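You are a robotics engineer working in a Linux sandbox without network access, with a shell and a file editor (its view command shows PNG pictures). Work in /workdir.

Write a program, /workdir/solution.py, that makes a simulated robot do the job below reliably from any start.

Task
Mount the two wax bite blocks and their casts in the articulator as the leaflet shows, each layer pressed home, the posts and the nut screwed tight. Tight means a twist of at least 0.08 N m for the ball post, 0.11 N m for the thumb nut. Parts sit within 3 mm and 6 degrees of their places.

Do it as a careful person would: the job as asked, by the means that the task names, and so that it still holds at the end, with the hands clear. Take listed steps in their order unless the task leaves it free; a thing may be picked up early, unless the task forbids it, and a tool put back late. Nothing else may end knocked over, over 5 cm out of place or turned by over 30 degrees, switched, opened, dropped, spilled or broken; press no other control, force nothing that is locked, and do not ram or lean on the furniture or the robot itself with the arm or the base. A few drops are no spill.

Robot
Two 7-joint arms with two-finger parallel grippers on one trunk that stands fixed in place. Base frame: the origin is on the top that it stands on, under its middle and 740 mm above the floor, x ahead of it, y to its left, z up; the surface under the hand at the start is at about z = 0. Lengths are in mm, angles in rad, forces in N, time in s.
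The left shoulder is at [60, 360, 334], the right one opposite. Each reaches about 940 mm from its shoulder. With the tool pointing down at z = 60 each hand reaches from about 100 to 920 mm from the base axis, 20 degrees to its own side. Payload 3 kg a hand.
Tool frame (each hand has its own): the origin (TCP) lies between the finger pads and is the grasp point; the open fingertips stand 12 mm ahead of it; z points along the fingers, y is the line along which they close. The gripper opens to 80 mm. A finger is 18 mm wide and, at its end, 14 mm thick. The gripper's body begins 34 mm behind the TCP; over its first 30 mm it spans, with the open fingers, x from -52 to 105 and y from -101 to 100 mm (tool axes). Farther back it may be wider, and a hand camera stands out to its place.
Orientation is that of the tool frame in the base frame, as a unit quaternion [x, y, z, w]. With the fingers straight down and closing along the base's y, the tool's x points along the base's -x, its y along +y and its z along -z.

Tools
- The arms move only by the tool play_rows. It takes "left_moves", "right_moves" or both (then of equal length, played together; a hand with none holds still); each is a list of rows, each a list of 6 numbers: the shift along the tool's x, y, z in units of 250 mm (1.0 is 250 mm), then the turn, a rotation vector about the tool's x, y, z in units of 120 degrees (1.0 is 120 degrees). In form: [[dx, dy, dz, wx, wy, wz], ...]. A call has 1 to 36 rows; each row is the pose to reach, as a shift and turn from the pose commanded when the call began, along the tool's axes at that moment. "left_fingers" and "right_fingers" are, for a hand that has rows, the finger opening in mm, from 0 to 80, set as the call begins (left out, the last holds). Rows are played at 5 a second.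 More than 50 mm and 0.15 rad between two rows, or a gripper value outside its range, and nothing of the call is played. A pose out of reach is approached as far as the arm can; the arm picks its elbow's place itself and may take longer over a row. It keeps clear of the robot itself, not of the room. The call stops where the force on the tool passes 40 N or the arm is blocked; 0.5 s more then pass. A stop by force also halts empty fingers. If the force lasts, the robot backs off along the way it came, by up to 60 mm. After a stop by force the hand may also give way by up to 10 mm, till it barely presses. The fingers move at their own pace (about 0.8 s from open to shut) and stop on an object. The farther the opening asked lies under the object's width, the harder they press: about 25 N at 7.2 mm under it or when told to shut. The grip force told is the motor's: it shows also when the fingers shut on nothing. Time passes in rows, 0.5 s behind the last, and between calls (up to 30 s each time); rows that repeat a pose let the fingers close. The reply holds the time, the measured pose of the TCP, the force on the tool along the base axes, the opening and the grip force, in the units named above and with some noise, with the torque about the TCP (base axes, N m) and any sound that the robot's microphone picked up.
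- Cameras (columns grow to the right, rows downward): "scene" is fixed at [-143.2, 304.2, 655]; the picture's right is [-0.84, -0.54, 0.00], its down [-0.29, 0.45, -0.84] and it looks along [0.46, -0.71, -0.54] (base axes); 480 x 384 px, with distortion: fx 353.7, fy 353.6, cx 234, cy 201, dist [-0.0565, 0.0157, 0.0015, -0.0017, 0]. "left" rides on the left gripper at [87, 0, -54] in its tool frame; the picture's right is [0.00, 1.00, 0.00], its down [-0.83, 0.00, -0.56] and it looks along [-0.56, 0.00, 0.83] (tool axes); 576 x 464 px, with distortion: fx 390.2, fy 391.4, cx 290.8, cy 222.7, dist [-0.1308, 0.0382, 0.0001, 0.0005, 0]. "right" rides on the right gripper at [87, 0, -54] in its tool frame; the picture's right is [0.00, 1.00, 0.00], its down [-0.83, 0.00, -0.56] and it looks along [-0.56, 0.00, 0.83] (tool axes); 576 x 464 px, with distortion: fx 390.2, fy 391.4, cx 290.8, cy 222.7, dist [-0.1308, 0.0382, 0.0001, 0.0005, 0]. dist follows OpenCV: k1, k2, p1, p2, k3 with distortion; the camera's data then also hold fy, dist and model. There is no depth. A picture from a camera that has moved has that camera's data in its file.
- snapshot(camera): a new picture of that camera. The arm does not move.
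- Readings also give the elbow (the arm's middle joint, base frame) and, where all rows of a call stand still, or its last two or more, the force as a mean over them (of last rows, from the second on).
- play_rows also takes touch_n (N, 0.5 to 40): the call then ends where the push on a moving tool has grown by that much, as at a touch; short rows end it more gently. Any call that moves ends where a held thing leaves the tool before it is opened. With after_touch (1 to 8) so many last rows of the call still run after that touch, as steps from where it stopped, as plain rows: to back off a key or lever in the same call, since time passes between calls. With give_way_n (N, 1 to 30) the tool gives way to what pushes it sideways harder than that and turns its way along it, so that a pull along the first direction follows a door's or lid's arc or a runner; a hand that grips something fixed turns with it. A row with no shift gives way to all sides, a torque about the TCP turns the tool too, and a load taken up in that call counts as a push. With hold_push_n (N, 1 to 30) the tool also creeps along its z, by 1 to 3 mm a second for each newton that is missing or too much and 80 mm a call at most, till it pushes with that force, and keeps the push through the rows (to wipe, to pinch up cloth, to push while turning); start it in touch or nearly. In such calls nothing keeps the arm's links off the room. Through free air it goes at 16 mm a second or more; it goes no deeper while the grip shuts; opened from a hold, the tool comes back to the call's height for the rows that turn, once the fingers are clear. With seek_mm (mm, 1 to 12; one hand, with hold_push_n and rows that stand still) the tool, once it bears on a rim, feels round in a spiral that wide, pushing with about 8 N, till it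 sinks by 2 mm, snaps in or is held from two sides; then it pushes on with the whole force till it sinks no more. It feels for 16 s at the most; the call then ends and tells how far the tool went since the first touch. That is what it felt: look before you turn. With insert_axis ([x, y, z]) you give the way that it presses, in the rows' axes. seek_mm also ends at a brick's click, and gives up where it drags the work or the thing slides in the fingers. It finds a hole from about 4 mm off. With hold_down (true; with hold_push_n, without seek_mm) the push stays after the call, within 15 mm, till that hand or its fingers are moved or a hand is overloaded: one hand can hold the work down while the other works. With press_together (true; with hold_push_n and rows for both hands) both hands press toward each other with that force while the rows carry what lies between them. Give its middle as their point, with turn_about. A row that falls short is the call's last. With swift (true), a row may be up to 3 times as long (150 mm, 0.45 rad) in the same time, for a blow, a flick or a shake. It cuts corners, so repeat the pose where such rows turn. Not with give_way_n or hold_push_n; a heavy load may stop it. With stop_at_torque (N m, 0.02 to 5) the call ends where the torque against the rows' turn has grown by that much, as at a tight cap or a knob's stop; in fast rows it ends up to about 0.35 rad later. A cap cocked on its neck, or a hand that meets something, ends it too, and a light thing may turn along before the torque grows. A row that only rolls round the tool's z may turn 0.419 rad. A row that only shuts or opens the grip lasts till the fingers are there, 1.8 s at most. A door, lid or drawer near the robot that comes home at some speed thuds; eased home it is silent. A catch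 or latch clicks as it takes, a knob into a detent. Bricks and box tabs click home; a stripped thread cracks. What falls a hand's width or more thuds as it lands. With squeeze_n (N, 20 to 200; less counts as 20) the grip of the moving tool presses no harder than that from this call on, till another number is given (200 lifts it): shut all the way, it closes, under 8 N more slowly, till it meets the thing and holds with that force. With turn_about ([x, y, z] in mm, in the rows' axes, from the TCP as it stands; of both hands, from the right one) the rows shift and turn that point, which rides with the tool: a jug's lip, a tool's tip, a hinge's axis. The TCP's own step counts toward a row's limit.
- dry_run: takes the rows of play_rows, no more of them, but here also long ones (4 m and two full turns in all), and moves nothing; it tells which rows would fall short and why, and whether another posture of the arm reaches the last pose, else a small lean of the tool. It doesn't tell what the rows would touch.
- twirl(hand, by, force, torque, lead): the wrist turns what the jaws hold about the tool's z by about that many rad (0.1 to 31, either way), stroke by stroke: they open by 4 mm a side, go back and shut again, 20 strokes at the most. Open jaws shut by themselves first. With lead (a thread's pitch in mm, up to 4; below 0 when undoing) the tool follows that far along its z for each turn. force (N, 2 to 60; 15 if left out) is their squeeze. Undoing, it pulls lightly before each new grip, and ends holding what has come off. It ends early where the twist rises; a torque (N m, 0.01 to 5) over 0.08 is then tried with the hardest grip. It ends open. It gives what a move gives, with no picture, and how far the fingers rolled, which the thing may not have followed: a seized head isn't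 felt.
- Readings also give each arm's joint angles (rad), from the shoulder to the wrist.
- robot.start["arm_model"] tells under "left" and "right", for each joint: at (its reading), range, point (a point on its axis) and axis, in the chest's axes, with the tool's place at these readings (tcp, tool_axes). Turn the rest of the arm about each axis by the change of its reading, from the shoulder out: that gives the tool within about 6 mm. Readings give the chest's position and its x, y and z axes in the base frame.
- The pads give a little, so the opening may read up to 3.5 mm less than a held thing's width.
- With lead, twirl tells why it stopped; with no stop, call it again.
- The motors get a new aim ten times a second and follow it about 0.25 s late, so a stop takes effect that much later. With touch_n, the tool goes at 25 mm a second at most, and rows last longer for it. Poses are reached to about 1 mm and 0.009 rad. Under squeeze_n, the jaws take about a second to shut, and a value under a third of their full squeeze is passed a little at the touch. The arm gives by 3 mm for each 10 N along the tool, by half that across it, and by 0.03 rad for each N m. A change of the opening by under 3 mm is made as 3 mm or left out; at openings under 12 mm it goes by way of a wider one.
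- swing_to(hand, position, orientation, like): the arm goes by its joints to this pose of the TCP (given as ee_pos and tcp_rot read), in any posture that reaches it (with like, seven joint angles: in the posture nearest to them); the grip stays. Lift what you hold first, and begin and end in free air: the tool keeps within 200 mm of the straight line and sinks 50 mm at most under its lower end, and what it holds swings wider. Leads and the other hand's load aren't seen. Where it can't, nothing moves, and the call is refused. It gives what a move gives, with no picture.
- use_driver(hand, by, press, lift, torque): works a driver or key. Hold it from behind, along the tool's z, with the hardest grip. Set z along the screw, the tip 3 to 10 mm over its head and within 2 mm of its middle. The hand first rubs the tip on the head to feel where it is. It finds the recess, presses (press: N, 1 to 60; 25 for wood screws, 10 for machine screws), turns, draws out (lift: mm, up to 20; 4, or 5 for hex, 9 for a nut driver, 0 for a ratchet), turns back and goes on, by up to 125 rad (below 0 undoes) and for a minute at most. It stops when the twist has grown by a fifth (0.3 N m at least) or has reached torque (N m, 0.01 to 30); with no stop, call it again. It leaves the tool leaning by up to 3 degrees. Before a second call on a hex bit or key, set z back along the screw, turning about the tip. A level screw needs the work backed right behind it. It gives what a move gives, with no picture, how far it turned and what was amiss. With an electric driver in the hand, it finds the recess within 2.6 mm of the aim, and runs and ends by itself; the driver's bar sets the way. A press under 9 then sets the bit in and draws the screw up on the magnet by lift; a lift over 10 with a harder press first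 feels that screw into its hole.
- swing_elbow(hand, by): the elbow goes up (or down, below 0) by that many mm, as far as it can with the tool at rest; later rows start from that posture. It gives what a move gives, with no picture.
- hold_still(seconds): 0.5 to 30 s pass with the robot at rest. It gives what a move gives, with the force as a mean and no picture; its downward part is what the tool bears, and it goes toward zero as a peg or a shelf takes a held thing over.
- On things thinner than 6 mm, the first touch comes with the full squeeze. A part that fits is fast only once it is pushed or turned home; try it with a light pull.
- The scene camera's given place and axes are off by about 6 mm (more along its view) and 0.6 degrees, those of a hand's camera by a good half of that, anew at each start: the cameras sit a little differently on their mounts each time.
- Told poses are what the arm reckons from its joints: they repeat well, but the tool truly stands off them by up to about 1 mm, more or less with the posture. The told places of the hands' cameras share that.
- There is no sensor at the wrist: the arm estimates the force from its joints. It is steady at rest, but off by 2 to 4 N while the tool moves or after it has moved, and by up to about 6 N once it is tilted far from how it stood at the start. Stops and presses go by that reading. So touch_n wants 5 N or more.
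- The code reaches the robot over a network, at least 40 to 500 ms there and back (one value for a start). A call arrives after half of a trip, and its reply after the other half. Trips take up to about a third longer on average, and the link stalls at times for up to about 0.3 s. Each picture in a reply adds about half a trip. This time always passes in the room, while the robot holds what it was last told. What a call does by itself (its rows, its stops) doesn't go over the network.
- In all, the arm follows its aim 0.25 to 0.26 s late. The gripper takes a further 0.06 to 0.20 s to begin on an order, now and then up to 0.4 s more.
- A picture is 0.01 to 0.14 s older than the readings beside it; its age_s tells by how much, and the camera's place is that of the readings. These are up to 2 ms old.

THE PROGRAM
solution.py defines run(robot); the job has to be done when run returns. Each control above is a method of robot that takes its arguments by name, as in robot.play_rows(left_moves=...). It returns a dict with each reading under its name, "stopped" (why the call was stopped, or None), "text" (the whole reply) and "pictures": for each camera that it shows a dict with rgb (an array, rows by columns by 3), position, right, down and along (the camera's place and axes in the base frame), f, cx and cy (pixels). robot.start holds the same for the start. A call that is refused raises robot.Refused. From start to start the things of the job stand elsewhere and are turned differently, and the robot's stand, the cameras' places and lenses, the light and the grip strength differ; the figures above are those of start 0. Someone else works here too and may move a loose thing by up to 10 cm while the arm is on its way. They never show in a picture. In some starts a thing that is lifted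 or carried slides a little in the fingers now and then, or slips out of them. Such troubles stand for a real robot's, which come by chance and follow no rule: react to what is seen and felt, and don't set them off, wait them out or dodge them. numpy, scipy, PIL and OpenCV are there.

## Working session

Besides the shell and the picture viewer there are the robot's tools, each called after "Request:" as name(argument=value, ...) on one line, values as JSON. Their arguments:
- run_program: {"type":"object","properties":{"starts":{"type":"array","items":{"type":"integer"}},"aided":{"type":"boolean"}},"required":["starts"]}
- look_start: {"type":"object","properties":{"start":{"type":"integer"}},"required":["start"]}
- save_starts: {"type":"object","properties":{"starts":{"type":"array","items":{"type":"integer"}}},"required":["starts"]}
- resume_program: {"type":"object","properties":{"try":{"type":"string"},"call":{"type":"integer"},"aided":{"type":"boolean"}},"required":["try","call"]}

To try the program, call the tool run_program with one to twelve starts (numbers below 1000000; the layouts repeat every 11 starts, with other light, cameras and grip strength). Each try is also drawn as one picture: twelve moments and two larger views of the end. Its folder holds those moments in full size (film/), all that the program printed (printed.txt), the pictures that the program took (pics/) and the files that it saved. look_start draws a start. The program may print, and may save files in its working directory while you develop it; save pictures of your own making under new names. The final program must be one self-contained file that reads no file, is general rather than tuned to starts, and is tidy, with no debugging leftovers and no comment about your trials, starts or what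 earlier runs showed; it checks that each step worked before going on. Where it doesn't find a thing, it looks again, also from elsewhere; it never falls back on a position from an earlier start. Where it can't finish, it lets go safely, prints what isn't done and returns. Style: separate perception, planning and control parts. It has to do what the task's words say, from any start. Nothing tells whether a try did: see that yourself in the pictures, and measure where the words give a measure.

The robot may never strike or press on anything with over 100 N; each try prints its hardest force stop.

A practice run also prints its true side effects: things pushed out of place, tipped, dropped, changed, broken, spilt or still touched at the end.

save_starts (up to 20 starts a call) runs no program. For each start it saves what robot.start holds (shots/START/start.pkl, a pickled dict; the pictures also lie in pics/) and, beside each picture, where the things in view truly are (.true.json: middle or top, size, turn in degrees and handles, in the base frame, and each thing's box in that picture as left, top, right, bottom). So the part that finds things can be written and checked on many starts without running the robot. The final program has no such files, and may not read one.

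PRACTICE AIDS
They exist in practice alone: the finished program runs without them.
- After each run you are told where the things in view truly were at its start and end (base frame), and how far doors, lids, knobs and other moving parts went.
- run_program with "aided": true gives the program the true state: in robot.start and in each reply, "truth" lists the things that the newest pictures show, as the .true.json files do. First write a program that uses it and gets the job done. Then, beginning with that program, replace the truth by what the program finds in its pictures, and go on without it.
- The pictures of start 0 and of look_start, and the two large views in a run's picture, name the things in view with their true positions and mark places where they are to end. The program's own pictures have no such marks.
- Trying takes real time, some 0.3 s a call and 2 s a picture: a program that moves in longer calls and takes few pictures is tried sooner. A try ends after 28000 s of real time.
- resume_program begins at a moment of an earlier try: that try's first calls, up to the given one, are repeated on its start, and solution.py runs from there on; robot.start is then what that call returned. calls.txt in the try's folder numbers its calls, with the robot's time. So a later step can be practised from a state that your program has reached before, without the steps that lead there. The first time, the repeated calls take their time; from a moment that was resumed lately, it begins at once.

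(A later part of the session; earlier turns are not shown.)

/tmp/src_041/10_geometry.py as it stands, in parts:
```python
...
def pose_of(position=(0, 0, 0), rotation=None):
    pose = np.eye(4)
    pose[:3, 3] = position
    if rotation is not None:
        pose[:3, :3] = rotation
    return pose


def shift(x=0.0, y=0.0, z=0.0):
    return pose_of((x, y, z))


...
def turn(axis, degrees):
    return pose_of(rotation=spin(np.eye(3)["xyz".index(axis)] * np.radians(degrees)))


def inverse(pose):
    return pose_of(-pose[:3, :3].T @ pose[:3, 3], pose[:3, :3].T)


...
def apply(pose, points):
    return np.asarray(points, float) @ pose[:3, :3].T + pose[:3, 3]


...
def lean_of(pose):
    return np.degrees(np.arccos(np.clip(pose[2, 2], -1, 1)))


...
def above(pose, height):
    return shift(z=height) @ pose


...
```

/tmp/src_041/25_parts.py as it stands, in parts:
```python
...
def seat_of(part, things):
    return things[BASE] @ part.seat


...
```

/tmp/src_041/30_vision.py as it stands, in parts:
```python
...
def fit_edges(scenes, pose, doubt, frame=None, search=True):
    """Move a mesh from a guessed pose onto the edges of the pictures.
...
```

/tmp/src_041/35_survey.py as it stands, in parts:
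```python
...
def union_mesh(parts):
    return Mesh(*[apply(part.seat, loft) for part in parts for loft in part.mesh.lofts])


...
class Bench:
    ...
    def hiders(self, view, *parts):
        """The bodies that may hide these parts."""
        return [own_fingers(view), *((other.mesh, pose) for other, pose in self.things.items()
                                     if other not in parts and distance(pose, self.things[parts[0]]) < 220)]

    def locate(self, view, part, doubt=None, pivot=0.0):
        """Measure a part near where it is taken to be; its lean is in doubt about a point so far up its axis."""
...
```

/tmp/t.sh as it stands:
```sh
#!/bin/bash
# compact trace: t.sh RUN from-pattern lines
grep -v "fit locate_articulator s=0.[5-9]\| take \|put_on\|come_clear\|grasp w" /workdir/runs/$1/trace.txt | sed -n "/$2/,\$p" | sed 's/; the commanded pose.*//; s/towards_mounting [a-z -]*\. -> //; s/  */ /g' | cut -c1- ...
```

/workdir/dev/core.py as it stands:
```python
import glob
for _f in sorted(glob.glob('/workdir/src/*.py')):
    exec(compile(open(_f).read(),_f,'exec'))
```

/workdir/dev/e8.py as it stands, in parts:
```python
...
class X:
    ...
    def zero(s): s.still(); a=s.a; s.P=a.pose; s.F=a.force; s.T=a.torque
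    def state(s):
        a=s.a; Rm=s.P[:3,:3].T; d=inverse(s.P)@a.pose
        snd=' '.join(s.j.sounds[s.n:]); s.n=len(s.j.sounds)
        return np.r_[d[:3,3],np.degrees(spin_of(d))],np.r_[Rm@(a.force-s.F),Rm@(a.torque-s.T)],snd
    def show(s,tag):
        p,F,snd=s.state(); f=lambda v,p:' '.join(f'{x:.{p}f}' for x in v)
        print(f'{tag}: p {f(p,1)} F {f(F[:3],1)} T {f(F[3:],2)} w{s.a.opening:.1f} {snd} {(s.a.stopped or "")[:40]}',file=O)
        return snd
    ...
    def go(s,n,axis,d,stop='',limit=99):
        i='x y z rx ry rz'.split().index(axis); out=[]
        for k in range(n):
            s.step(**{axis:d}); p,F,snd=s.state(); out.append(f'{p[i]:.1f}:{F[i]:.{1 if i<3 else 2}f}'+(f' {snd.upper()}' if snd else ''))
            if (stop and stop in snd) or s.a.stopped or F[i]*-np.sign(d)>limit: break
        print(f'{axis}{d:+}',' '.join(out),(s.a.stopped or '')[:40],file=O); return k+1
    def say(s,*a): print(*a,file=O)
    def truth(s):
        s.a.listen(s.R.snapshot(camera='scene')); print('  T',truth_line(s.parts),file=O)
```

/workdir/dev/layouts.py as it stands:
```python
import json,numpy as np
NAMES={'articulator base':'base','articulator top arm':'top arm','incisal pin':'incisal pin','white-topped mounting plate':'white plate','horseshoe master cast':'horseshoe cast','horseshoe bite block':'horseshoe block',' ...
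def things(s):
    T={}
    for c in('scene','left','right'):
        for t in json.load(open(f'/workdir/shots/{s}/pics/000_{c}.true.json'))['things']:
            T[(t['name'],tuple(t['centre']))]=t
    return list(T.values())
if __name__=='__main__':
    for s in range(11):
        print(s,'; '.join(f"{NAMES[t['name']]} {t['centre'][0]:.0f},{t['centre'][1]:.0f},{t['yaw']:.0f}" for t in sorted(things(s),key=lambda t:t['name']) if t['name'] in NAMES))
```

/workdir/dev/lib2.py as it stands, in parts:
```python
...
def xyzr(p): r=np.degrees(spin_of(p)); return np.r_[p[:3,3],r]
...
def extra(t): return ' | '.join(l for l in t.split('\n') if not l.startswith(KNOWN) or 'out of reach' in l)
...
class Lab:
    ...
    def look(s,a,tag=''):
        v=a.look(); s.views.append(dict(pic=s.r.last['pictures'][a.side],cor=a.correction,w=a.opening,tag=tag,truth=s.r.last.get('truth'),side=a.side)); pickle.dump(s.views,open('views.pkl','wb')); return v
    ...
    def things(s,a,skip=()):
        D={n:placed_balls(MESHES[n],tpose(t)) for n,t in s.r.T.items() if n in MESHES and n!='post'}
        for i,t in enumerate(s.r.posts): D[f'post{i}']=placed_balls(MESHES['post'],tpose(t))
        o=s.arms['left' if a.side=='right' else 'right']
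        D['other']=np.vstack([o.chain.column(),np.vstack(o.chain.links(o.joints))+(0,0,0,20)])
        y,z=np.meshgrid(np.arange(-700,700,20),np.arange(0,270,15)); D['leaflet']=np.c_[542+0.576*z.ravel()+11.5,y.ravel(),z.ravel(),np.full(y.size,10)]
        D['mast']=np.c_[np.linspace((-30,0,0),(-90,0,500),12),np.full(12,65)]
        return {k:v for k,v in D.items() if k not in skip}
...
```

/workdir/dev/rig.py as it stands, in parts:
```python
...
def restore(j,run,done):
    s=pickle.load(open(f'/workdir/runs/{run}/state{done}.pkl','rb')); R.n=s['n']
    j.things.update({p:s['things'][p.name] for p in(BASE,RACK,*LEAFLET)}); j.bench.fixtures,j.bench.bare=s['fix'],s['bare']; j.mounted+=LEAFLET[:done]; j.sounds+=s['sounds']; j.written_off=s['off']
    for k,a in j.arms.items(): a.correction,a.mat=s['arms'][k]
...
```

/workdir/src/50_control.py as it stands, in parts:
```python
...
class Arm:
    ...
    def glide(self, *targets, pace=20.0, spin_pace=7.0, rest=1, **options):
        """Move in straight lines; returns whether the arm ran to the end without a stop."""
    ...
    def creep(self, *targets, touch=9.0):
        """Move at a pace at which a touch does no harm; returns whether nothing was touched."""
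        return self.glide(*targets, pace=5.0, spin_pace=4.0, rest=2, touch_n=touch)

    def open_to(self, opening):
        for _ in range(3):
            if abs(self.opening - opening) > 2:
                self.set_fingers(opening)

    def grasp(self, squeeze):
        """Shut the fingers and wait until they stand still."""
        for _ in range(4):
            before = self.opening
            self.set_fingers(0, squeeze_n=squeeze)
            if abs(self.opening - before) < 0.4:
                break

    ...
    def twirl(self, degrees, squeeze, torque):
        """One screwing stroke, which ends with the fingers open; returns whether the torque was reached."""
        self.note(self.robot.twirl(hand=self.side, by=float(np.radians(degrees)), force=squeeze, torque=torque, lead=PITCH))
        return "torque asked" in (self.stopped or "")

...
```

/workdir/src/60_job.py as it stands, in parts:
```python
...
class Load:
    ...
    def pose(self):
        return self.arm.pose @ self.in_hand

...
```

```bash
cd /workdir; /tmp/t.sh 043_start57 "===== thumb" 44 190 | tail -33; grep TRUE runs/043_start57/trace.txt | sed 's/whip.*horc/horc/' | cut -c1-200 | sed -n 3,11p; cut -c1-220 runs/053_start57/x.txt | head -30
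```

```text
[486 1133s] inspect thumb nut [-0.4 -0.2 6.4 -0. 1. ]
[492 1150s] ! heard: pop | fingers rolled: 1.047 | strokes: 1 | stopped: it has come off its thread and is still held
[506 1171s] press over floor 2.6:2(1) 2.6:7(2) 2.6:8(1) 2.5:13(2) 2.5:15(3) 2.5:17(1) 2.4:19(1) 1.1:19(1) 0.8:21(1) 0.8:24(1)
[510 1178s] ! heard: snap
[511 1179s] ! heard: pop
[512 1181s] rock_home left [ 263.5 -167.3 159.2 0. 180. ] 80 -> 40
[525 1208s] ! heard: snap
[525 1208s] press over floor 2.1:3(1) 2.1:5(1) 2.1:8(1) 2.1:10(1) 2.4:15(1)
[527 1212s] rock_home left [ 263.5 -167.3 159.1 0. 180. ] 80 -> 0
[529 1217s] ! heard: pop
[543 1244s] ! heard: snap
[543 1244s] press over floor 2.6:2(1) 2.6:5(1) 2.6:9(3) 2.5:11(3) 2.5:15(2) 2.5:16(1) 2.6:20(1)
[545 1248s] ! heard: pop
[545 1248s] rock_home left [ 263.5 -167.3 158.9 0. 180. ] 80 -> 0
[561 1280s] ! heard: snap
[561 1280s] press over floor 2.9:2(1) 2.9:7(2) 2.9:9(3) 2.8:13(1) 2.8:15(2) 2.8:19(2) 2.9:20(2)
[562 1282s] ! heard: pop
[563 1284s] rock_home left [ 263.5 -167.3 158.6 0. 180. ] 80 -> 0
[579 1316s] ! heard: snap
[579 1316s] press over floor 2.2:2(1) 2.2:7(3) 2.2:9(3) 2.1:13(3) 2.0:15(3) 2.0:16(2) 2.2:20(1)
[581 1320s] ! heard: pop
[581 1320s] rock_home left [ 263.5 -167.3 158.4 0. 180. ] 80 -> 0
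[597 1352s] ! heard: snap
[597 1352s] press over floor 3.0:5(2) 2.9:7(3) 2.9:9(2) 2.8:12(3) 2.4:15(3) 2.3:18(2) 2.5:20(0)
[598 1354s] ! heard: pop
[599 1356s] rock_home left [ 263.5 -167.3 158.2 0. 180. ] 80 -> 0
[616 1390s] ! heard: snap
[616 1390s] press over floor 2.2:2(1) 2.2:7(3) 2.2:9(3) 2.1:13(2) 2.1:15(2) 2.0:19(2) 1.9:20(1) 2.0:23(1)
[618 1394s] rock_home left [ 263.5 -167.3 158. 0. 180. ] 80 -> 0
[620 1400s] ! heard: pop
[631 1422s] ! heard: snap
[631 1422s] press over floor 2.9:3(1) 2.9:7(2) 2.9:9(2) 3.2:14(2)
[633 1425s] rock_home left [ 263.5 -167.3 157.7 0. 180. ] 80 -> 0
[113 208s] TRUE horc -0,-0,0 y1 | horb 0,-0,0 y1 loose 0
[162 310s] TRUE horc -0,-0,0 y1 | horb 0,-0,0 y1 | palb 0,-0,0 y0 loose 0
[189 357s] TRUE horc -0,-0,0 y1 | horb 0,-0,0 y1 | palb 0,-0,0 y0 | keyc -0,-0,1 y1 loose 0
[239 446s] TRUE horc -0,-0,0 y1 | horb -1,-0,-1 y1 | palb -1,-0,0 y0 | keyc -1,0,-0 y0 | blup -1,0,-0 y0 loose 0
[308 680s] TRUE horc 0,-1,-0 y0 | horb -1,-1,-1 y0 | palb -1,-1,-0 y-1 | keyc -1,-1,-0 y0 | blup -1,-1,-1 y0 | posp 0,-1,-0 loose 0
[391 950s] TRUE horc 0,-0,-0 y0 | horb -1,-0,-1 y0 | palb -1,-0,-0 y0 | keyc -1,0,-0 y0 | blup -1,0,-1 y0 | posp 0,0,-0 | posp 0,1,-0 loose 0
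[420 1012s] TRUE horc 0,-0,-0 y0 | horb -1,-1,-1 y0 | palb -1,-1,-0 y0 | keyc -1,0,-0 y0 | blup -1,0,-1 y0 | posp 0,0,-0 | posp 0,-0,-0 | inct 1,-0,-0 loose 0
[458 1078s] TRUE horc 0,-0,-0 y0 | horb -1,-1,-1 y0 | palb -1,-1,-0 y0 | keyc -1,0,-0 y0 | blup -1,0,-1 y0 | posp 0,0,-0 | posp 0,-0,-0 | inct -0,-0,-0 | topa -1,-0,-1 y0 loose 0
[806 1885s] TRUE horc 0,-0,-0 y0 | horb -1,-0,-1 y-5 t1 | palb -2,-0,-0 y-5 t1 | keyc -2,-1,-1 y-5 t1 | blup -2,-1,-1 y-5 t1 | posp 0,0,-0 | posp 0,-0,-0 | inct -0,-0,-0 | topa -1,-0,-2 y-1 t1 | thun 
   nut [263.0, -168.0, 150.0] [142.0, 157.0] 179.0 horb -1,-0,-1 y1 | palb -1,-0,-0 y0 | keyc -2,0,-0 y0 | blup -2,0,-1 y0 | topa -1,1,-1 y0 | thun -2,0,5
F8 z169.30 4s: p 0.6 -1.0 2.0 0.7 0.1 119.8 F 3.5 -1.1 -9.6 T -0.11 -0.23 0.10 w9.0 pop 
   nut [263.0, -169.0, 150.0] [142.0, 157.0] 77.0 horb -1,-0,-1 y1 | palb -1,-0,-0 y0 | keyc -2,0,-0 y0 | blup -1,0,-1 y0 | topa -2,1,-1 y0 | thun -1,0,5
F8 z169.20 4s: p -1.3 -1.4 2.1 -0.1 0.1 119.4 F 3.0 -2.4 -7.2 T -0.33 -0.03 -0.08 w9.0  
F8 z168.60 4s: p -0.9 0.2 2.7 0.3 0.3 119.8 F 2.9 -3.5 -8.4 T -0.29 -0.21 0.23 w9.0  
F8 z168.30 4s: p -0.6 -0.5 3.0 0.3 -0.3 119.7 F 4.1 -3.3 -10.1 T -0.17 -0.32 -0.18 w9.0  
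F8 z167.90 4s: p -1.1 0.1 3.4 0.2 0.1 119.7 F 1.7 -2.3 -8.9 T -0.08 -0.10 0.02 w8.6  
   nut [263.0, -168.0, 148.0] [141.0, 156.0] -12.0 horb -2,-1,-1 y-1 | palb -2,-0,-0 y-1 | keyc -2,0,-0 y-1 | blup -2,0,-1 y-1 | topa -1,1,-1 y0 | thun -2,0,4
F8 z167.80 4s: p -0.9 -0.1 3.5 0.6 0.2 120.1 F 0.9 -3.5 -9.9 T -0.17 -0.35 0.16 w9.0  
F8 z167.40 4s: p -0.2 -0.2 3.9 0.3 0.1 120.0 F 2.3 -3.8 -8.6 T -0.33 -0.26 0.13 w9.0  
F8 z167.20 4s: p -1.2 -0.2 4.1 0.2 0.5 119.7 F 4.3 -1.9 -8.4 T 0.10 -0.23 0.04 w9.0  
F8 z166.70 4s: p -0.4 -0.2 4.6 0.3 -0.3 119.6 F 2.6 -1.5 -10.9 T 0.15 0.04 -0.29 w9.0  
   nut [263.0, -168.0, 147.0] [139.0, 155.0] -110.0 horb -2,-1,-1 y-2 | palb -2,-1,-0 y-2 | keyc -2,0,-0 y-2 | blup -2,0,-1 y-2 | topa -1,1,-1 y0 | thun -2,0,2
F8 z166.60 4s: p -1.7 0.1 4.7 0.5 0.5 119.7 F 4.2 -4.0 -7.1 T -0.16 -0.18 0.14 w9.0  
F8 z166.10 4s: p -0.1 -0.7 5.2 -0.0 -0.0 120.0 F 3.4 -2.8 -10.0 T -0.23 -0.27 -0.04 w9.0  
F8 z165.90 4s: p -0.9 -0.0 5.4 0.2 0.2 119.6 F 1.8 -1.7 -8.1 T -0.08 -0.06 -0.01 w9.0  
F8 z165.70 4s: p -0.8 -0.5 5.6 0.3 -0.0 120.0 F 3.6 -2.9 -9.0 T -0.32 -0.35 -0.01 w9.0  
   nut [263.0, -168.0, 146.0] [138.0, 153.0] 152.0 horb -2,-1,-1 y-2 | palb -2,-1,-0 y-3 | keyc -2,0,-0 y-3 | blup -2,0,-1 y-3 | topa -2,1,-1 y0 | thun -2,0,1
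F8 z165.20 4s: p -1.1 0.1 6.1 0.5 -0.1 119.8 F 3.3 -0.0 -9.4 T 0.34 -0.27 0.06 w9.0  
F8 z165.00 4s: p -0.7 -0.5 6.3 0.2 0.5 119.4 F 2.5 -2.7 -9.9 T -0.16 -0.19 -0.07 w9.0  
F8 z164.80 4s: p -0.5 0.3 6.5 0.1 0.0 119.7 F 2.2 -3.2 -8.3 T 0.02 -0.08 0.12 w9.0  
F8 z164.30 4s: p -1.2 0.1 7.0 0.8 0.3 119.8 F 2.6 -1.8 -8.2 T 0.05 -0.09 0.24 w9.0  
   nut [263.0, -168.0, 145.0] [137.0, 152.0] 64.0 horb -2,-1,-1 y-3 | palb -2,-1,-0 y-3 | keyc -2,0,-0 y-3 | blup -2,0,-1 y-3 | topa -2,1,-1 y0 | thun -2,0,0
F8 z164.00 4s: p 0.0 -0.9 7.3 0.2 -0.1 120.0 F 5.0 -2.6 -10.5 T -0.09 0.06 0.10 w9.0  
F8 z163.80 4s: p -1.2 0.4 7.5 0.1 0.2 119.7 F 2.8 -3.7 -10.3 T 0.11 -0.27 -0.09 w8.6  
F8 z163.10 4s: p -2.2 0.1 8.2 0.4 0.0 119.7 F 0.2 -0.9 -9.5 T -0.11 -0.26 0.35 w8.6  
F8 z163.10 4s: p -0.8 -0.5 8.2 0.2 0.1 119.7 F 1.4 -1.5 -9.5 T 0.09 -0.54 0.31 w9.0 pop 
   nut [263.0, -170.0, 144.0] [137.0, 152.0] 157.0 horb -0,-0,-0 y-2 | palb -0,-0,-0 y-3 | keyc 0,-0,1 y-3 | blup 0,-0,0 y-3 | topa 1,0,0 y0 | thun 0,-0,0
   nut [263.0, -170.0, 144.0] [137.0, 152.0] 157.0 horb -0,-0,-0 y-2 | palb -0,-0,-0 y-3 | keyc 0,-0,1 y-3 | blup 0,-0,0 y-3 | topa 1,0,0 y0 | thun 0,-0,0
F15 z163.10 4s: p -0.0 -0.1 8.2 -0.0 0.5 18.8 F 1.2 0.3 -1.5 T 0.27 -0.37 0.14 w8.6 snap snap pop pop stopped in row 11 (left hand): the force
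```

```bash
cd /workdir; cat > solution.py <<'E'
import sys; sys.path.insert(0,'/workdir/dev')
from e8 import *
def run(robot):
    x=X(robot,'left' if robot.start['left_grasp_force']>5 else 'right'); a=x.a; P=x.P; j=x.j; R=x.R
    restore(j,'043_start56',3); x.n=len(j.sounds); b=j.bench; H=LEAFLET[2]
    f=lambda v,p=1:' '.join(f'{q:.{p}f}' for q in v)
    B0=j.things[BASE].copy(); x.say('tool in base',f(xyzr(inverse(B0)@P)), 'tool x in base',f((inverse(B0)@P)[:3,0],2))
    def meas(tag):
        v=a.look(); o=[]
        for p in (BASE,LEAFLET[1],H):
            ft=fit_edges([(v,p.mesh,b.hiders(v,p))],j.things[p],(1,1,.7,1,1,1)); j.things[p]=ft.pose
            o.append(f'{f(xyzr(inverse(B0@p.seat)@ft.pose))} s{ft.support:.2f}')
        p,F,snd=x.state(); T=R.T
        x.say(tag,'p',f(p[:3]),'F',f(F[:3]),snd.upper(),'|',' | '.join(o),'| T',[(T[k]['centre'],T[k]['yaw']) for k in ('base','horseshoe block') if k in T])
    meas('0')
    for i in range(1,8):
        a.glide(P@shift(x=i*.8),rest=3); meas(f'x{i*.8:.1f}')
    a.glide(P,rest=3); meas('home')
E
grep -n "def xyzr" -A3 dev/lib*.py | head; sed -n 1,60p dev/lib2.py
```

```text
dev/lib2.py:10:def xyzr(p): r=np.degrees(spin_of(p)); return np.r_[p[:3,3],r]
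dev/lib2.py-11-KNOWN=('time','left','right','chest','stops so far')
dev/lib2.py-12-def extra(t): return ' | '.join(l for l in t.split('\n') if not l.startswith(KNOWN) or 'out of reach' in l)
dev/lib2.py-13-class Spy:
import sys,time,pickle; sys.path.insert(0,'/workdir/dev')
from core import *
from layouts import NAMES
np.set_printoptions(precision=1,suppress=True,linewidth=200)
CENTRE={'base':-5,'top arm':-2.5,'horseshoe cast':-1,'keyed cast':-1,'horseshoe block':2,'palate block':2}
import os
_n=int(os.getcwd().split('start')[-1].split('_')[0]) if 'start' in os.getcwd() else 3; START=_n if os.path.exists(f'/workdir/shots/{_n}') else _n%11
def tpose(t):
    n=NAMES[t['name']]; return pose_of([*t['centre'][:2],t['foot_top_z'][0]])@turn('z',t['yaw'])@shift(0,-CENTRE.get(n,0),0)
def xyzr(p): r=np.degrees(spin_of(p)); return np.r_[p[:3,3],r]
KNOWN=('time','left','right','chest','stops so far')
def extra(t): return ' | '.join(l for l in t.split('\n') if not l.startswith(KNOWN) or 'out of reach' in l)
class Spy:
    """robot proxy that keeps truth and pictures"""
    def __init__(s,r): s.r=r; s.start=dict(pickle.load(open('/workdir/shots/%d/start.pkl'%START,'rb')),**{k:v for k,v in r.start.items() if v is not None}); s.Refused=r.Refused; s.T={}; s.pics=[]; s.take(r.start); s.last=r.start
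    def take(s,o):
        posts=[t for t in o.get('truth',[]) if t['name']=='ball post']
        if posts: s.posts=posts
        for t in o.get('truth',[]):
            if t['name'] in NAMES: s.T[NAMES[t['name']]]=t
    def __getattr__(s,n):
        f=getattr(s.r,n)
        def g(**k):
            o=f(**k); s.take(o); s.last=o
            if 'time' in o: s.time=o['time']
            return o
        return g
class Lab:
    def __init__(s,robot,cal=None):
        s.r=Spy(robot); s.arms={k:Arm(s.r,k) for k in('left','right')}; s.views=[]
        for k,a in s.arms.items():
            if cal: c=cal[k]; a.correction=pose_of(c[:3],spin(np.array(c[3:])/1000))
    def look(s,a,tag=''):
        v=a.look(); s.views.append(dict(pic=s.r.last['pictures'][a.side],cor=a.correction,w=a.opening,tag=tag,truth=s.r.last.get('truth'),side=a.side)); pickle.dump(s.views,open('views.pkl','wb')); return v
    def rep(s,a,tag): print(' ',tag,a.pose[:3,3],'F',a.force,'Tz %.3f'%a.torque[2],'w',a.opening,extra(a.text))
    def pt(s,n): t=s.r.T[n]; print('   TRUE',n,t['centre'],t['yaw'],t['tilt'],t['foot_top_z'])
    def things(s,a,skip=()):
        D={n:placed_balls(MESHES[n],tpose(t)) for n,t in s.r.T.items() if n in MESHES and n!='post'}
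        for i,t in enumerate(s.r.posts): D[f'post{i}']=placed_balls(MESHES['post'],tpose(t))
        o=s.arms['left' if a.side=='right' else 'right']
        D['other']=np.vstack([o.chain.column(),np.vstack(o.chain.links(o.joints))+(0,0,0,20)])
        y,z=np.meshgrid(np.arange(-700,700,20),np.arange(0,270,15)); D['leaflet']=np.c_[542+0.576*z.ravel()+11.5,y.ravel(),z.ravel(),np.full(y.size,10)]
        D['mast']=np.c_[np.linspace((-30,0,0),(-90,0,500),12),np.full(12,65)]
        return {k:v for k,v in D.items() if k not in skip}
    def go(s,a,tool,skip=(),load=None,q=None):
        if q is None:
            q,c=a.chain.postures(tool); q=q[0]; assert np.isfinite(c[0]),'no posture'
        t=time.time(); way=Space(a.chain,s.things(a,skip)).route(a.joints,q,a.opening,load); t=time.time()-t
        assert way is not None,'no route'
        for j in way:
            t0=s.r.time if hasattr(s.r,'__dict__') and 'time' in s.r.__dict__ else 0; j0=a.joints
            a.swing(j); print('  swing dq %.2f in %.1fs; joints off %.3f; tool off %.1f; plan %.1fs'%(np.abs(j-j0).max(),s.r.time-t0,np.abs(a.joints-j).max(),distance(a.pose,a.chain.forward(j)[0][0]),t),extra(a.text)[:200])
    def park(s,a): s.go(a,shift(300,360 if a.side=='left' else -360,620)@DOWN)
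def grip(p,yaw,tilt): return shift(*p)@turn('z',yaw)@turn('y',tilt)@DOWN@shift(z=-PAD_CENTRE)
def fingers(v): return (finger_mesh(v.opening),v.tool)
def up(p,z): return shift(z=z)@p
CAL3={'left':[0.97,-2.94,-0.1,1.37,-2.05,-0.84],'right':[3.01,2.02,-0.2,-0.2,-1.77,-2.41]}

def press(a,F0,force,travel,ref,step=1.2,show=True):
    z0=a.pose[2,3]; drift=np.zeros(2)
```

Request:
resume_program(try="043_start56", call=110, aided=true)

```text
start 56: the program ran to its end; ended at 217 s after 18 calls; force stops 0; side effects: ar low rim is still touched; picture: runs/057_start56/film.png
truly, at the start (base frame, mm): articulator base middle [254.0, -170.0, 12.0], turned -93.0 degrees; articulator top arm middle [475.0, -162.0, 9.0], turned 0.0 degrees; incisal pin middle [399.0, -375.0, 69.0], turned -78.0 degrees; white-topped mounting plate middle [216.0, -39.0, 13.0], turned -92.0 degrees; horseshoe master cast middle [317.0, -34.0, 14.0], turned -95.0 degrees; horseshoe bite block middle [418.0, -25.0, 10.0], turned -84.0 degrees; palate bite block middle [205.0, -299.0, 10.0], turned -110.0 degrees; keyed master cast middle [321.0, -295.0, 13.0], turned -88.0 degrees; blue-topped mounting plate middle [410.0, -295.0, 19.0], turned -89.0 degrees; ball post middle [295.0, -397.0, 64.0], turned 102.0 degrees; ball post middle [349.0, -386.0, 64.0], turned 102.0 degrees; incisal table middle [150.0, 20.0, 7.0], turned 93.0 degrees; thumb nut middle [430.0, 44.0, 8.0], turned 108.0 degrees; bite leaflet middle [642.0, -160.0, 133.0], turned -90.0 degrees; orange towel middle [251.0, -583.0, 18.0], its own corners [[272.0, -569.0, 3.0], [321.0, -685.0, 12.0], [185.0, -613.0, 6.0], [235.0, -440.0, 3.0]], 34% lying open; post holder middle [349.0, -386.0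, 17.0], turned -78.0 degrees
truly, at the end (base frame, mm): articulator base middle [251.0, -169.0, 12.0], turned -94.0 degrees; articulator top arm middle [475.0, -162.0, 9.0], turned 0.0 degrees; incisal pin middle [399.0, -375.0, 69.0], turned -78.0 degrees; white-topped mounting plate middle [256.0, -170.0, 27.0], turned -94.0 degrees; horseshoe master cast middle [255.0, -170.0, 48.0], turned -93.0 degrees; horseshoe bite block middle [249.0, -170.0, 65.0], turned -94.0 degrees; palate bite block middle [205.0, -299.0, 10.0], turned -110.0 degrees; keyed master cast middle [321.0, -295.0, 13.0], turned -88.0 degrees; blue-topped mounting plate middle [410.0, -295.0, 19.0], turned -89.0 degrees; ball post middle [295.0, -397.0, 64.0], turned 102.0 degrees; ball post middle [349.0, -386.0, 64.0], turned 102.0 degrees; thumb nut middle [430.0, 44.0, 8.0], turned 108.0 degrees; post holder middle [349.0, -386.0, 17.0], turned -78.0 degrees; blue stone cast middle [244.0, 130.0, 11.0], turned -95.0 degrees; waxed lower denture middle [340.0, 130.0, 11.0], turned -84.0 degrees; knock-out disc middle [435.0, 130.0, 4.0], turned -90.0 degrees
```

```bash
cd /workdir; cat runs/057_start56/x.txt | cut -c1-260
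```

```text
tool in base 19.3 5.2 76.7 107.2 -144.3 1.2 tool x in base -0.29 -0.96 0.01
0 p 0.0 0.0 0.0 F 0.0 0.0 0.0  | 0.2 0.4 -0.4 -0.1 0.1 0.0 s0.87 | 0.5 0.9 -0.0 2.7 -1.1 1.8 s0.47 | 0.1 0.4 0.0 -0.6 -0.3 -0.7 s0.62 | T [([253.0, -170.0, 12.0], -93.0), ([252.0, -170.0, 64.0], -93.0)]
x0.8 p 0.0 0.0 0.0 F -3.4 -1.2 0.6  | -0.0 0.5 -0.4 -0.1 0.1 0.0 s0.88 | 0.4 1.2 -0.2 3.1 -1.6 2.0 s0.48 | -0.1 0.5 0.0 -0.4 -0.1 -0.6 s0.61 | T [([253.0, -170.0, 12.0], -93.0), ([252.0, -170.0, 64.0], -93.0)]
x1.6 p 0.9 -0.1 0.0 F -5.1 -1.0 1.9  | 0.0 -0.2 -0.4 -0.1 0.1 -0.3 s0.87 | -0.8 -0.2 -1.8 3.9 1.2 2.4 s0.50 | -0.2 -0.0 -0.1 -0.0 -0.3 -0.8 s0.61 | T [([253.0, -170.0, 12.0], -93.0), ([251.0, -170.0, 64.0], -94.0)]
x2.4 p 4.8 -0.2 0.5 F -1.6 -1.0 0.9 POP | -0.5 -1.7 -0.3 -0.1 0.1 -0.5 s0.86 | -1.8 -1.7 -2.0 4.2 2.0 2.8 s0.43 | -1.2 -3.7 -0.2 0.1 -0.0 -1.0 s0.59 | T [([251.0, -170.0, 12.0], -94.0), ([248.0, -169.0, 64.0], -94.0)]
x3.2 p 2.9 -0.1 0.3 F -0.9 -0.9 0.8  | -0.3 -1.6 -0.1 -0.1 0.1 -0.5 s0.86 | -1.7 -1.7 -1.5 4.2 2.5 1.5 s0.50 | -0.8 -2.0 0.1 0.0 0.1 -0.9 s0.61 | T [([251.0, -170.0, 12.0], -94.0), ([249.0, -169.0, 64.0], -94.0)]
x4.0 p 3.4 0.5 -0.2 F -3.8 -0.3 0.8 SNAP | -0.6 -1.6 -0.2 -0.1 0.1 -0.5 s0.86 | -2.0 -2.0 -1.2 3.8 2.4 2.3 s0.45 | -1.7 -2.2 0.6 0.2 -0.1 -0.9 s0.60 | T [([251.0, -170.0, 12.0], -94.0), ([249.0, -168.0, 65.0], -94.0)]
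x4.8 p 3.5 0.5 -0.2 F -6.6 -0.4 1.0  | -0.6 -1.6 -0.2 -0.1 0.1 -0.5 s0.86 | -2.0 -2.2 -1.0 3.7 2.9 1.8 s0.50 | -1.7 -2.4 0.6 0.2 -0.1 -0.9 s0.61 | T [([251.0, -170.0, 12.0], -94.0), ([249.0, -168.0, 65.0], -94.0)]
x5.6 p 6.2 -1.2 -1.5 F -5.0 -1.0 -0.6 POP | -0.7 -2.4 -0.4 -0.1 0.0 -0.6 s0.82 | -1.7 -3.5 0.3 6.3 3.4 2.2 s0.50 | -1.0 -4.7 1.8 2.2 0.8 -0.9 s0.58 | T [([251.0, -169.0, 12.0], -94.0), ([246.0, -169.0, 66.0], -94.0)]
home p 2.3 -0.6 -0.1 F 0.7 -1.9 -2.9  | -0.6 -2.2 -0.2 -0.1 0.1 -0.6 s0.87 | -1.4 -1.0 0.9 6.7 2.9 1.4 s0.45 | -0.3 -4.5 1.9 5.5 0.2 -2.7 s0.41 | T [([251.0, -169.0, 12.0], -94.0), ([249.0, -170.0, 65.0], -94.0)]
```

```bash
cd /workdir; for s in 52 53 55 56 57 58; do echo == $s; awk '/===== first ball/{exit} /=====/{printf "\n%s %s: ",$4,$5} /press over floor/{n=NF; s=""; for(i=(n-4>5?n-4:6);i<=n;i++) s=s" "$i; last=s} /heard/{h=$0; sub(/.*heard:/,"",h); printf "[%s]",h} /lower/{printf "%s -> %s;",last,$NF} /TRUE/{if(match($0,/horb[^|]*/)) printf " %s",substr($0,RSTART,RLENGTH)}' runs/043_start$s/trace.txt | sed 's/ loose.*//' | cut -c1-170; echo; done
```

```text
== 52

white-topped plate: [ snap] 5.9:-0(0) 5.5:4(0) 4.7:7(1) 4.5:10(2) 3.6:12(2) -> 0.57;
horseshoe cast: [ snap] 4.9:10(4) 4.9:12(3) 4.7:14(2) 4.4:16(1) 3.8:17(2) -> 0.83;
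horseshoe bite: [ snap] 7.7:-0(1) 6.9:0(0) 5.6:0(1) 4.4:2(1) 3.0:2(3) -> -0.03; horb -0,-0,0 y-1
palate bite: [ pop] 7.3:1(0) 7.1:2(0) 5.3:2(1) 4.9:4(2) 0.3:-4(2) -> -2.75;
palate bite: [ snap] 8.0:-0(1) 6.7:-0(1) 5.7:-0(1) 5.0:1(1) 3.9:1(0) -> 0.89; horb -0,-0,1 y-1 
keyed cast: [ snap] 8.2:0(0) 6.7:0(0) 5.8:1(0) 4.4:1(1) -> 1.40; horb -0,-0,1 y-1 
blue-topped plate: [ snap] 4.9:8(2) 4.7:10(1) 3.6:12(3) 3.5:15(2) 2.6:16(1) -> -0.43; horb -0,-0,0 y0 

== 53

white-topped plate: [ snap] 4.1:13(2) 4.0:14(0) 3.9:16(1) 3.8:17(1) 3.0:18(1) -> -0.00;
horseshoe cast: [ snap] 4.6:12(2) 4.6:14(0) 4.4:16(1) 4.2:17(1) 3.4:19(1) -> 0.38;
horseshoe bite: [ snap, pop] 8.2:0(0) 6.4:0(1) 5.6:0(1) 5.0:2(1) 4.9:5(1) -> 1.88; horb 0,-1,0 y0
palate bite: [ snap] 8.1:0(1) 6.8:1(1) 6.0:1(2) 5.2:2(2) 4.8:5(4) -> 1.77; horb 0,-0,1 y0 
keyed cast: [ snap] 7.9:-0(1) 6.6:0(1) 6.0:2(1) 5.8:3(1) 4.7:4(2) -> 1.68; horb 0,-1,1 y0 
blue-topped plate: [ snap] 5.1:10(1) 5.2:12(2) 5.2:14(1) 4.1:15(1) 3.2:16(1) -> 0.15; horb 0,-0,0 y-1 

== 55

white-topped plate: [ snap] 4.6:5(1) 4.4:8(3) 4.4:12(2) 4.4:16(2) 3.3:18(3) -> 0.29;
horseshoe cast: [ snap] 5.4:5(0) 5.4:7(1) 5.3:10(2) 5.1:13(2) 4.2:14(3) -> 1.18;
horseshoe bite: [ snap] 8.6:-0(0) 7.0:-0(1) 5.9:-0(2) 5.1:-1(0) 3.6:-0(3) -> 0.58; horb 1,-0,0 y1
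palate bite: [ snap] 5.4:-0(2) 4.7:-0(3) 3.7:-1(2) 2.6:0(2) 1.9:2(4) -> -1.09; horb 1,-0,0 y1 
keyed cast: [ snap] 6.7:0(2) 5.4:0(2) 5.1:0(2) 4.3:1(1) 3.3:1(2) -> 0.33; horb 1,-0,0 y0 
blue-topped plate: [ snap] 4.3:3(0) 4.4:5(0) 4.3:10(1) 4.2:13(0) 3.1:14(2) -> 0.10; horb 1,-0,0 y0 

== 56

white-topped plate: [ snap] 4.6:5(2) 4.5:9(5) 4.4:11(2) 4.3:13(4) 3.5:12(1) -> 0.48;
horseshoe cast: [ snap] 4.3:6(2) 4.2:7(1) 4.1:10(1) 4.1:11(2) 3.0:12(2) -> -0.00;
horseshoe bite: [ snap] 7.5:0(0) 6.3:0(1) 5.5:1(2) 4.3:1(2) 3.1:-0(2) -> 0.15; horb 0,-0,-0 y0
palate bite: [ snap, pop] 7.6:0(0) 6.8:0(1) 5.5:1(1) 4.5:2(1) 2.9:2(1) -> -0.12;[ snap] horb 1,-0,-1 y0 
keyed cast: [ snap] 6.2:-0(1) 5.0:-0(1) 4.2:1(1) 4.0:3(1) 3.2:4(3) -> 0.24; horb 0,-0,-1 y0 
blue-topped plate: [ snap] 4.1:6(0) 4.0:9(1) 4.0:11(3) 3.9:13(3) 3.1:13(3) -> 0.12; horb 0,-0,-1 y0 

== 57

white-topped plate: [ snap] 4.4:12(1) 4.3:14(2) 4.3:16(2) 4.2:18(3) 3.0:18(2) -> 0.05;
horseshoe cast: [ snap] 4.9:6(3) 4.8:8(3) 4.7:10(1) 3.9:12(2) 3.4:14(3) -> 0.38;
horseshoe bite: [ snap] 7.7:-1(1) 6.9:-0(0) 5.8:0(2) 4.8:0(2) 4.1:4(3) -> 1.09; horb 0,-0,0 y1
palate bite: [ snap] 8.0:-0(1) 6.3:-1(1) 5.2:-1(1) 4.6:-0(0) 3.3:1(2) -> 0.29; horb 0,-0,0 y1 
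keyed cast: [ snap] 7.1:2(1) 5.7:2(1) 4.7:2(1) 4.4:5(2) 3.4:6(3) -> 0.42; horb 0,-0,0 y1 
blue-topped plate:  4.5:11(0) 3.8:13(1) 3.8:16(2) 3.7:18(2) 3.7:21(4) -> 0.74;[ snap] horb -1,-0,-1 y1 

== 58

white-topped plate: 
white-topped plate: [ snap] 4.6:4(1) 4.5:6(2) 4.3:8(3) 4.2:10(1) 3.0:11(2) -> -0.00;
horseshoe cast: [ snap] 4.9:8(1) 4.7:10(2) 4.6:12(2) 4.2:13(1) 3.8:15(1) -> 0.83;
horseshoe bite: [ snap] 7.3:0(0) 6.1:0(1) 5.2:-0(0) 4.5:1(0) 3.1:0(1) -> 0.09; horb 0,-1,0 y1
palate bite: [ snap] 6.7:0(0) 5.6:0(0) 4.8:0(2) 3.5:-1(1) 2.3:1(2) -> -0.74; horb 0,-1,0 y1 
keyed cast: [ snap] 8.2:-1(1) 7.0:-1(0) 5.7:0(2) 4.6:1(2) 3.5:2(3) -> 0.52; horb 0,-1,0 y1 
blue-topped plate: [ pop][ pop] 7.8:0(1) 6.8:0(2) 5.6:-1(1) -> 2.63;[ snap, snap][ snap] horb 0,-1,-1 y1 
```

```bash
cd /workdir; cat > solution.py <<'E'
import sys; sys.path.insert(0,'/workdir/dev')
from e8 import *
def run(robot):
    x=X(robot,'left',LEAFLET[2:6]+LEAFLET[9:11]); a=x.a; R=x.R; j=x.j; b=j.bench; restore(j,'043_start57',10); x.n=len(j.sounds)
    f=lambda v,p=1:' '.join(f'{q:.{p}f}' for q in v)
    def snd():
        s=' '.join(j.sounds[x.n:]); x.n=len(j.sounds); return s.upper()
    FIRM=[BASE,*LEAFLET[:2],*LEAFLET[6:9]]; U=union_mesh(FIRM)
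    def axis(tag):
        v=a.look(); B=j.things[BASE]
        ft=fit_edges([(v,U,b.hiders(v,*FIRM))],B,(1.5,1.5,.7,.3,.3,.5),B@shift(z=140))
        n=b.locate(v,NUT,(1,1,1,.1,.1,0)); ax=apply(ft.pose,(0,0,146))
        x.say(tag,'axis',f(ax[:2],2),f's{ft.support:.2f} n{ft.count} lean {lean_of(ft.pose):.2f} sd',f(ft.spread,2),'nut',f(n[:3,3],2),'nut in base',f(apply(inverse(ft.pose),n[:3,3]),2))
    j.things[NUT]=above(seat_of(NUT,j.things),6.3)
    axis('far'); x.say(R.T['base'])
    tool=pose_of((262.9,-169.9,159.2),a.pose[:3,:3]); a.open_to(36); a.creep(tool)
    for yaw in (0,40,80):
        a.glide(tool@turn('z',yaw),spin_pace=8.4,rest=2); axis(f'yaw{yaw}')
    for i in range(30):
        a.glide(above(tool,-min(6.2,i*80/360)),spin_pace=8.4,rest=2)
        t=a.twirl(80,20,0.07); s=snd()
        if s or i%4==0 or a.stopped: x.say(i,s,(a.stopped or '')[:50],extra(R.last['text'])[:60]); x.truth()
        if a.gripping: a.open_to(36)
        if t: break
    x.truth()
E
```

```text
(no output)
```

Request:
resume_program(try="043_start57", call=486, aided=true)

```text
start 57: the program ran to its end; ended at 1476 s after 75 calls; force stops 0; side effects: none; picture: runs/058_start57/film.png
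truly, at the start (base frame, mm): articulator base middle [259.0, -172.0, 12.0], turned -89.0 degrees; articulator top arm middle [475.0, -162.0, 9.0], turned 0.0 degrees; incisal pin middle [359.0, -383.0, 69.0], turned -85.0 degrees; white-topped mounting plate middle [151.0, -41.0, 13.0], turned -83.0 degrees; horseshoe master cast middle [329.0, -13.0, 14.0], turned -83.0 degrees; horseshoe bite block middle [450.0, -10.0, 10.0], turned -72.0 degrees; palate bite block middle [179.0, -301.0, 10.0], turned -105.0 degrees; keyed master cast middle [315.0, -300.0, 13.0], turned -74.0 degrees; blue-topped mounting plate middle [469.0, -296.0, 19.0], turned -90.0 degrees; ball post middle [252.0, -393.0, 64.0], turned 95.0 degrees; ball post middle [307.0, -387.0, 64.0], turned 95.0 degrees; incisal table middle [250.0, 11.0, 7.0], turned 70.0 degrees; thumb nut middle [364.0, 63.0, 8.0], turned 88.0 degrees; orange towel middle [251.0, -583.0, 18.0], its own corners [[272.0, -569.0, 3.0], [321.0, -685.0, 12.0], [185.0, -613.0, 6.0], [235.0, -440.0, 3.0]], 34% lying open; bite leaflet middle [648.0, -182.0, 133.0], turned -89.0 degrees; post holder middle [307.0, -387.0, 17.0], turned -85.0 degrees
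truly, at the end (base frame, mm): articulator base middle [258.0, -170.0, 12.0], turned -89.0 degrees; articulator top arm middle [261.0, -171.0, 128.0], turned -88.0 degrees; incisal pin middle [358.0, -383.0, 69.0], turned -85.0 degrees; white-topped mounting plate middle [263.0, -170.0, 26.0], turned -89.0 degrees; horseshoe master cast middle [262.0, -170.0, 47.0], turned -88.0 degrees; horseshoe bite block middle [258.0, -170.0, 64.0], turned -92.0 degrees; palate bite block middle [258.0, -170.0, 84.0], turned -92.0 degrees; keyed master cast middle [263.0, -170.0, 100.0], turned -92.0 degrees; blue-topped mounting plate middle [263.0, -170.0, 127.0], turned -92.0 degrees; ball post middle [329.0, -218.0, 71.0], turned -2.0 degrees; ball post middle [326.0, -118.0, 71.0], turned -14.0 degrees; incisal table middle [195.0, -171.0, 21.0], turned 1.0 degrees; thumb nut middle [263.0, -170.0, 144.0], turned 169.0 degrees; post holder middle [307.0, -387.0, 17.0], turned -85.0 degrees; blue stone cast middle [244.0, 130.0, 11.0], turned -95.0 degrees; waxed lower denture middle [340.0, 130.0, 11.0], turned -84.0 degrees
```

```bash
cd /workdir; cat runs/058_start57/x.txt | cut -c1-200
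```

```text
far axis 262.91 -169.25 s0.73 n452 lean 0.15 sd 0.24 0.34 0.40 0.18 0.12 0.09 nut 263.13 -167.84 142.12 nut in base -1.41 0.26 142.64
{'name': 'articulator base', 'centre': [258.0, -170.0, 12.0], 'size': [132.0, 170.0, 23.0], 'yaw': -89.0, 'tilt': 0, 'foot_top_z': [0.0, 23.0]}
yaw0 axis 262.41 -169.21 s0.77 n618 lean 0.18 sd 0.22 0.30 0.29 0.16 0.11 0.07 nut 262.71 -167.90 142.46 nut in base -1.30 0.32 143.00
yaw40 axis 262.30 -169.15 s0.73 n547 lean 0.12 sd 0.22 0.31 0.27 0.16 0.11 0.08 nut 262.52 -167.84 142.59 nut in base -1.32 0.25 142.79
yaw80 axis 262.45 -169.16 s0.60 n947 lean 0.15 sd 0.21 0.32 0.20 0.14 0.11 0.08 nut 263.06 -167.73 142.70 nut in base -1.42 0.64 142.80
0 POP  heard: pop | fingers rolled: 1.396 | strokes: 2
  T horb -1,1,-1 y-3 | palb -1,1,-0 y-3 | keyc 0,1,-0 y-3 | blup 0,1,-1 y-3 | topa 1,0,-2 y0 t1 | thun 0,1,5
4   fingers rolled: 1.396 | strokes: 2
  T horb -1,1,-1 y-3 | palb -1,1,-0 y-4 | keyc 0,1,-0 y-4 | blup 0,1,-1 y-4 | topa 1,0,-2 y0 t1 | thun 0,1,4
8   fingers rolled: 1.396 | strokes: 2
  T horb -1,1,-1 y-3 | palb -1,1,-0 y-4 | keyc 0,1,-0 y-4 | blup 0,1,-1 y-4 | topa 1,0,-2 y0 t1 | thun 0,1,3
12   fingers rolled: 1.396 | strokes: 2
  T horb -1,1,-1 y-4 | palb -1,-0,-0 y-5 | keyc 0,1,-0 y-4 | blup 0,1,-1 y-4 | topa 1,0,-2 y0 t1 | thun 0,-0,2
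16   fingers rolled: 1.396 | strokes: 2
  T horb -1,1,-1 y-3 | palb -1,1,-0 y-4 | keyc 0,1,-0 y-4 | blup 0,1,-1 y-4 | topa 1,0,-2 y0 t1 | thun 0,1,1
20   fingers rolled: 1.396 | strokes: 2
  T horb -1,1,-1 y-4 | palb -1,1,-0 y-4 | keyc -1,1,-0 y-4 | blup 0,1,-1 y-4 | topa 0,0,-2 y0 t1 | thun 0,1,0
24   fingers rolled: 1.396 | strokes: 2
  T horb -1,1,-1 y-3 | palb -1,1,-0 y-4 | keyc 0,1,-0 y-3 | blup 0,1,-1 y-3 | topa 1,0,-2 y0 t1 | thun 0,1,-1
27  the twist at the wrist rose to the torque asked fo fingers rolled: 0.035 | strokes: 2 | stopped: the twist at t
  T horb -0,1,-1 y-3 | palb -0,1,-0 y-3 t1 | keyc 0,1,-0 y-3 t1 | blup 0,-0,-1 y-3 t1 | topa 1,0,-2 y1 t1 | thun 0,-0,-1 t1
  T horb -0,1,-1 y-3 | palb -0,1,-0 y-3 t1 | keyc 0,1,-0 y-3 t1 | blup 0,-0,-1 y-3 t1 | topa 1,0,-2 y1 t1 | thun 0,-0,-1 t1
```

```bash
cd /workdir; cat > solution.py <<'E'
import sys; sys.path.insert(0,'/workdir/dev')
from e8 import *
def run(robot):
    x=X(robot,'left',LEAFLET[0:6]+LEAFLET[9:11]); a=x.a; R=x.R; j=x.j; b=j.bench; restore(j,'043_start57',10); x.n=len(j.sounds)
    def snd():
        s=' '.join(j.sounds[x.n:]); x.n=len(j.sounds); return s.upper()
    tool=pose_of((262.9,-169.4,159.2),a.pose[:3,:3]); a.open_to(36); a.creep(tool)
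    for i in range(8):
        a.glide(above(tool,-min(6.2,i*80/360)),spin_pace=8.4,rest=2)
        a.grasp(20); x.say('grasp',snd())
        for k in range(8):
            a.glide(a.pose@turn('z',10),rest=2); s=snd()
            if s: x.say(i,k,s); x.truth()
        a.open_to(36); x.say('open',snd())
        if j.sounds.count('pop')>j.sounds.count('snap')-7 and i>=2: break
    x.truth(); a.glide(above(tool,-i*80/360),spin_pace=8.4,rest=2); a.grasp(20); x.zero()
    x.go(10,'z',-.8); x.truth(); x.go(14,'z',.7,'snap',12); x.truth(); a.open_to(36); x.show('open'); x.truth()
E
```

```text
(no output)
```

Request:
resume_program(try="043_start57", call=486, aided=true)

```text
start 57: the program ran to its end; ended at 1272 s after 83 calls; force stops 0; side effects: none; picture: runs/059_start57/film.png
truly, at the start (base frame, mm): articulator base middle [259.0, -172.0, 12.0], turned -89.0 degrees; articulator top arm middle [475.0, -162.0, 9.0], turned 0.0 degrees; incisal pin middle [359.0, -383.0, 69.0], turned -85.0 degrees; white-topped mounting plate middle [151.0, -41.0, 13.0], turned -83.0 degrees; horseshoe master cast middle [329.0, -13.0, 14.0], turned -83.0 degrees; horseshoe bite block middle [450.0, -10.0, 10.0], turned -72.0 degrees; palate bite block middle [179.0, -301.0, 10.0], turned -105.0 degrees; keyed master cast middle [315.0, -300.0, 13.0], turned -74.0 degrees; blue-topped mounting plate middle [469.0, -296.0, 19.0], turned -90.0 degrees; ball post middle [252.0, -393.0, 64.0], turned 95.0 degrees; ball post middle [307.0, -387.0, 64.0], turned 95.0 degrees; incisal table middle [250.0, 11.0, 7.0], turned 70.0 degrees; thumb nut middle [364.0, 63.0, 8.0], turned 88.0 degrees; orange towel middle [251.0, -583.0, 18.0], its own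 corners [[272.0, -569.0, 3.0], [321.0, -685.0, 12.0], [185.0, -613.0, 6.0], [235.0, -440.0, 3.0]], 34% lying open; bite leaflet middle [648.0, -182.0, 133.0], turned -89.0 degrees; post holder middle [307.0, -387.0, 17.0], turned -85.0 degrees
truly, at the end (base frame, mm): articulator base middle [258.0, -170.0, 12.0], turned -89.0 degrees; articulator top arm middle [260.0, -170.0, 128.0], turned -89.0 degrees; incisal pin middle [358.0, -383.0, 69.0], turned -85.0 degrees; white-topped mounting plate middle [263.0, -170.0, 26.0], turned -89.0 degrees; horseshoe master cast middle [262.0, -169.0, 47.0], turned -89.0 degrees; horseshoe bite block middle [257.0, -169.0, 64.0], turned -93.0 degrees; palate bite block middle [257.0, -169.0, 85.0], turned -93.0 degrees; keyed master cast middle [262.0, -170.0, 100.0], turned -93.0 degrees; blue-topped mounting plate middle [263.0, -170.0, 127.0], turned -93.0 degrees; ball post middle [328.0, -218.0, 71.0], turned -2.0 degrees; ball post middle [326.0, -118.0, 71.0], turned -14.0 degrees; incisal table middle [195.0, -171.0, 21.0], turned 1.0 degrees; thumb nut middle [263.0, -170.0, 149.0], turned 178.0 degrees; post holder middle [307.0, -387.0, 17.0], turned -85.0 degrees; blue stone cast middle [244.0, 130.0, 11.0], turned -95.0 degrees; waxed lower denture middle [340.0, 130.0, 11.0], turned -84.0 degrees
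```

```bash
cd /workdir; cat runs/059_start57/x.txt | cut -c1-220
```

```text
grasp 
open 
grasp 
open 
grasp 
open 
grasp 
3 5 POP
  T whip 0,-0,-0 y0 | horc 0,-0,-0 y1 | horb -1,1,-1 y-3 | palb -1,1,-0 y-4 | keyc -1,1,-0 y-4 | blup -1,0,-1 y-4 | topa 0,0,-2 y1 t1 | thun -1,0,4
open POP
  T whip 0,-0,-0 y0 | horc 0,-0,-0 y1 | horb -1,1,-1 y-3 | palb -1,1,-0 y-4 | keyc -1,1,-0 y-4 | blup -1,1,-1 y-4 | topa 0,0,-2 y1 t1 | thun -1,1,4
z-0.8 -1.3:0.5 POP -1.9:1.1 -2.8:4.0 -3.6:3.4 -4.5:3.3 -5.2:3.3 -6.0:2.8 -6.9:3.2 -7.7:4.2 -7.7:4.2 
  T whip 0,-0,-0 y0 | horc -1,0,-0 y0 | horb -1,-0,-1 y-4 | palb -1,-0,7 y-4 | keyc -1,0,7 y-4 | blup -1,0,6 y-4 | topa 0,-1,6 y0 | thun -1,0,11
z+0.7 -7.7:4.2 -6.5:4.1 -6.5:4.1 -5.6:3.4 -5.1:3.0 -3.9:2.4 -3.9:2.4 -2.6:2.4 -2.2:3.7 -1.4:3.2 -1.3:3.1 -0.5:1.8 SNAP 
  T whip 0,-0,-0 y0 | horc -1,0,-0 y0 | horb -1,-0,-0 y-4 | palb -1,-0,-0 y-4 | keyc -1,0,-0 y-4 | blup -1,0,-1 y-4 | topa 0,-1,-1 y0 | thun -1,0,4
open: p 0.0 0.2 -0.4 0.1 -0.1 -0.0 F -0.5 -1.0 0.0 T -0.16 0.28 0.08 w35.8  
  T whip 0,-0,-0 y0 | horc -1,0,-0 y0 | horb -1,-0,-0 y-4 | palb -1,-0,-0 y-4 | keyc 0,-0,-0 y-4 | blup 0,-0,-1 y-4 | topa 0,-1,-1 y0 | thun 0,-0,4
```

```bash
cd /workdir; tail -2 runs/059_start57/calls.txt | cut -c1-150; cat > solution.py <<'E'
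import sys; sys.path.insert(0,'/workdir/dev')
from e8 import *
def run(robot):
    x=X(robot,'left',LEAFLET[1:6]+LEAFLET[9:11]); a=x.a; R=x.R; j=x.j; b=j.bench; restore(j,'043_start57',10); x.n=len(j.sounds)
    a.glide(above(a.pose,15)); a.open_to(80)
    tool=pose_of((262.6,-169.3,131.5))@turn('z',-2.5)@DOWN
    a.glide(above(tool,40),rest=2); a.creep(tool); x.zero(); a.grasp(200); x.show('grasp'); x.truth()
    for i in range(3): x.go(2,'rz',-1); x.truth()
    x.go(2,'rz',1); x.truth()
    x.go(14,'z',1,'',26); x.truth(); x.go(9,'z',-1); x.truth()
    a.open_to(80); x.show('open'); x.truth()
E
```

```text
568 1271.0 s play_rows
569 1271.2 s snapshot
```

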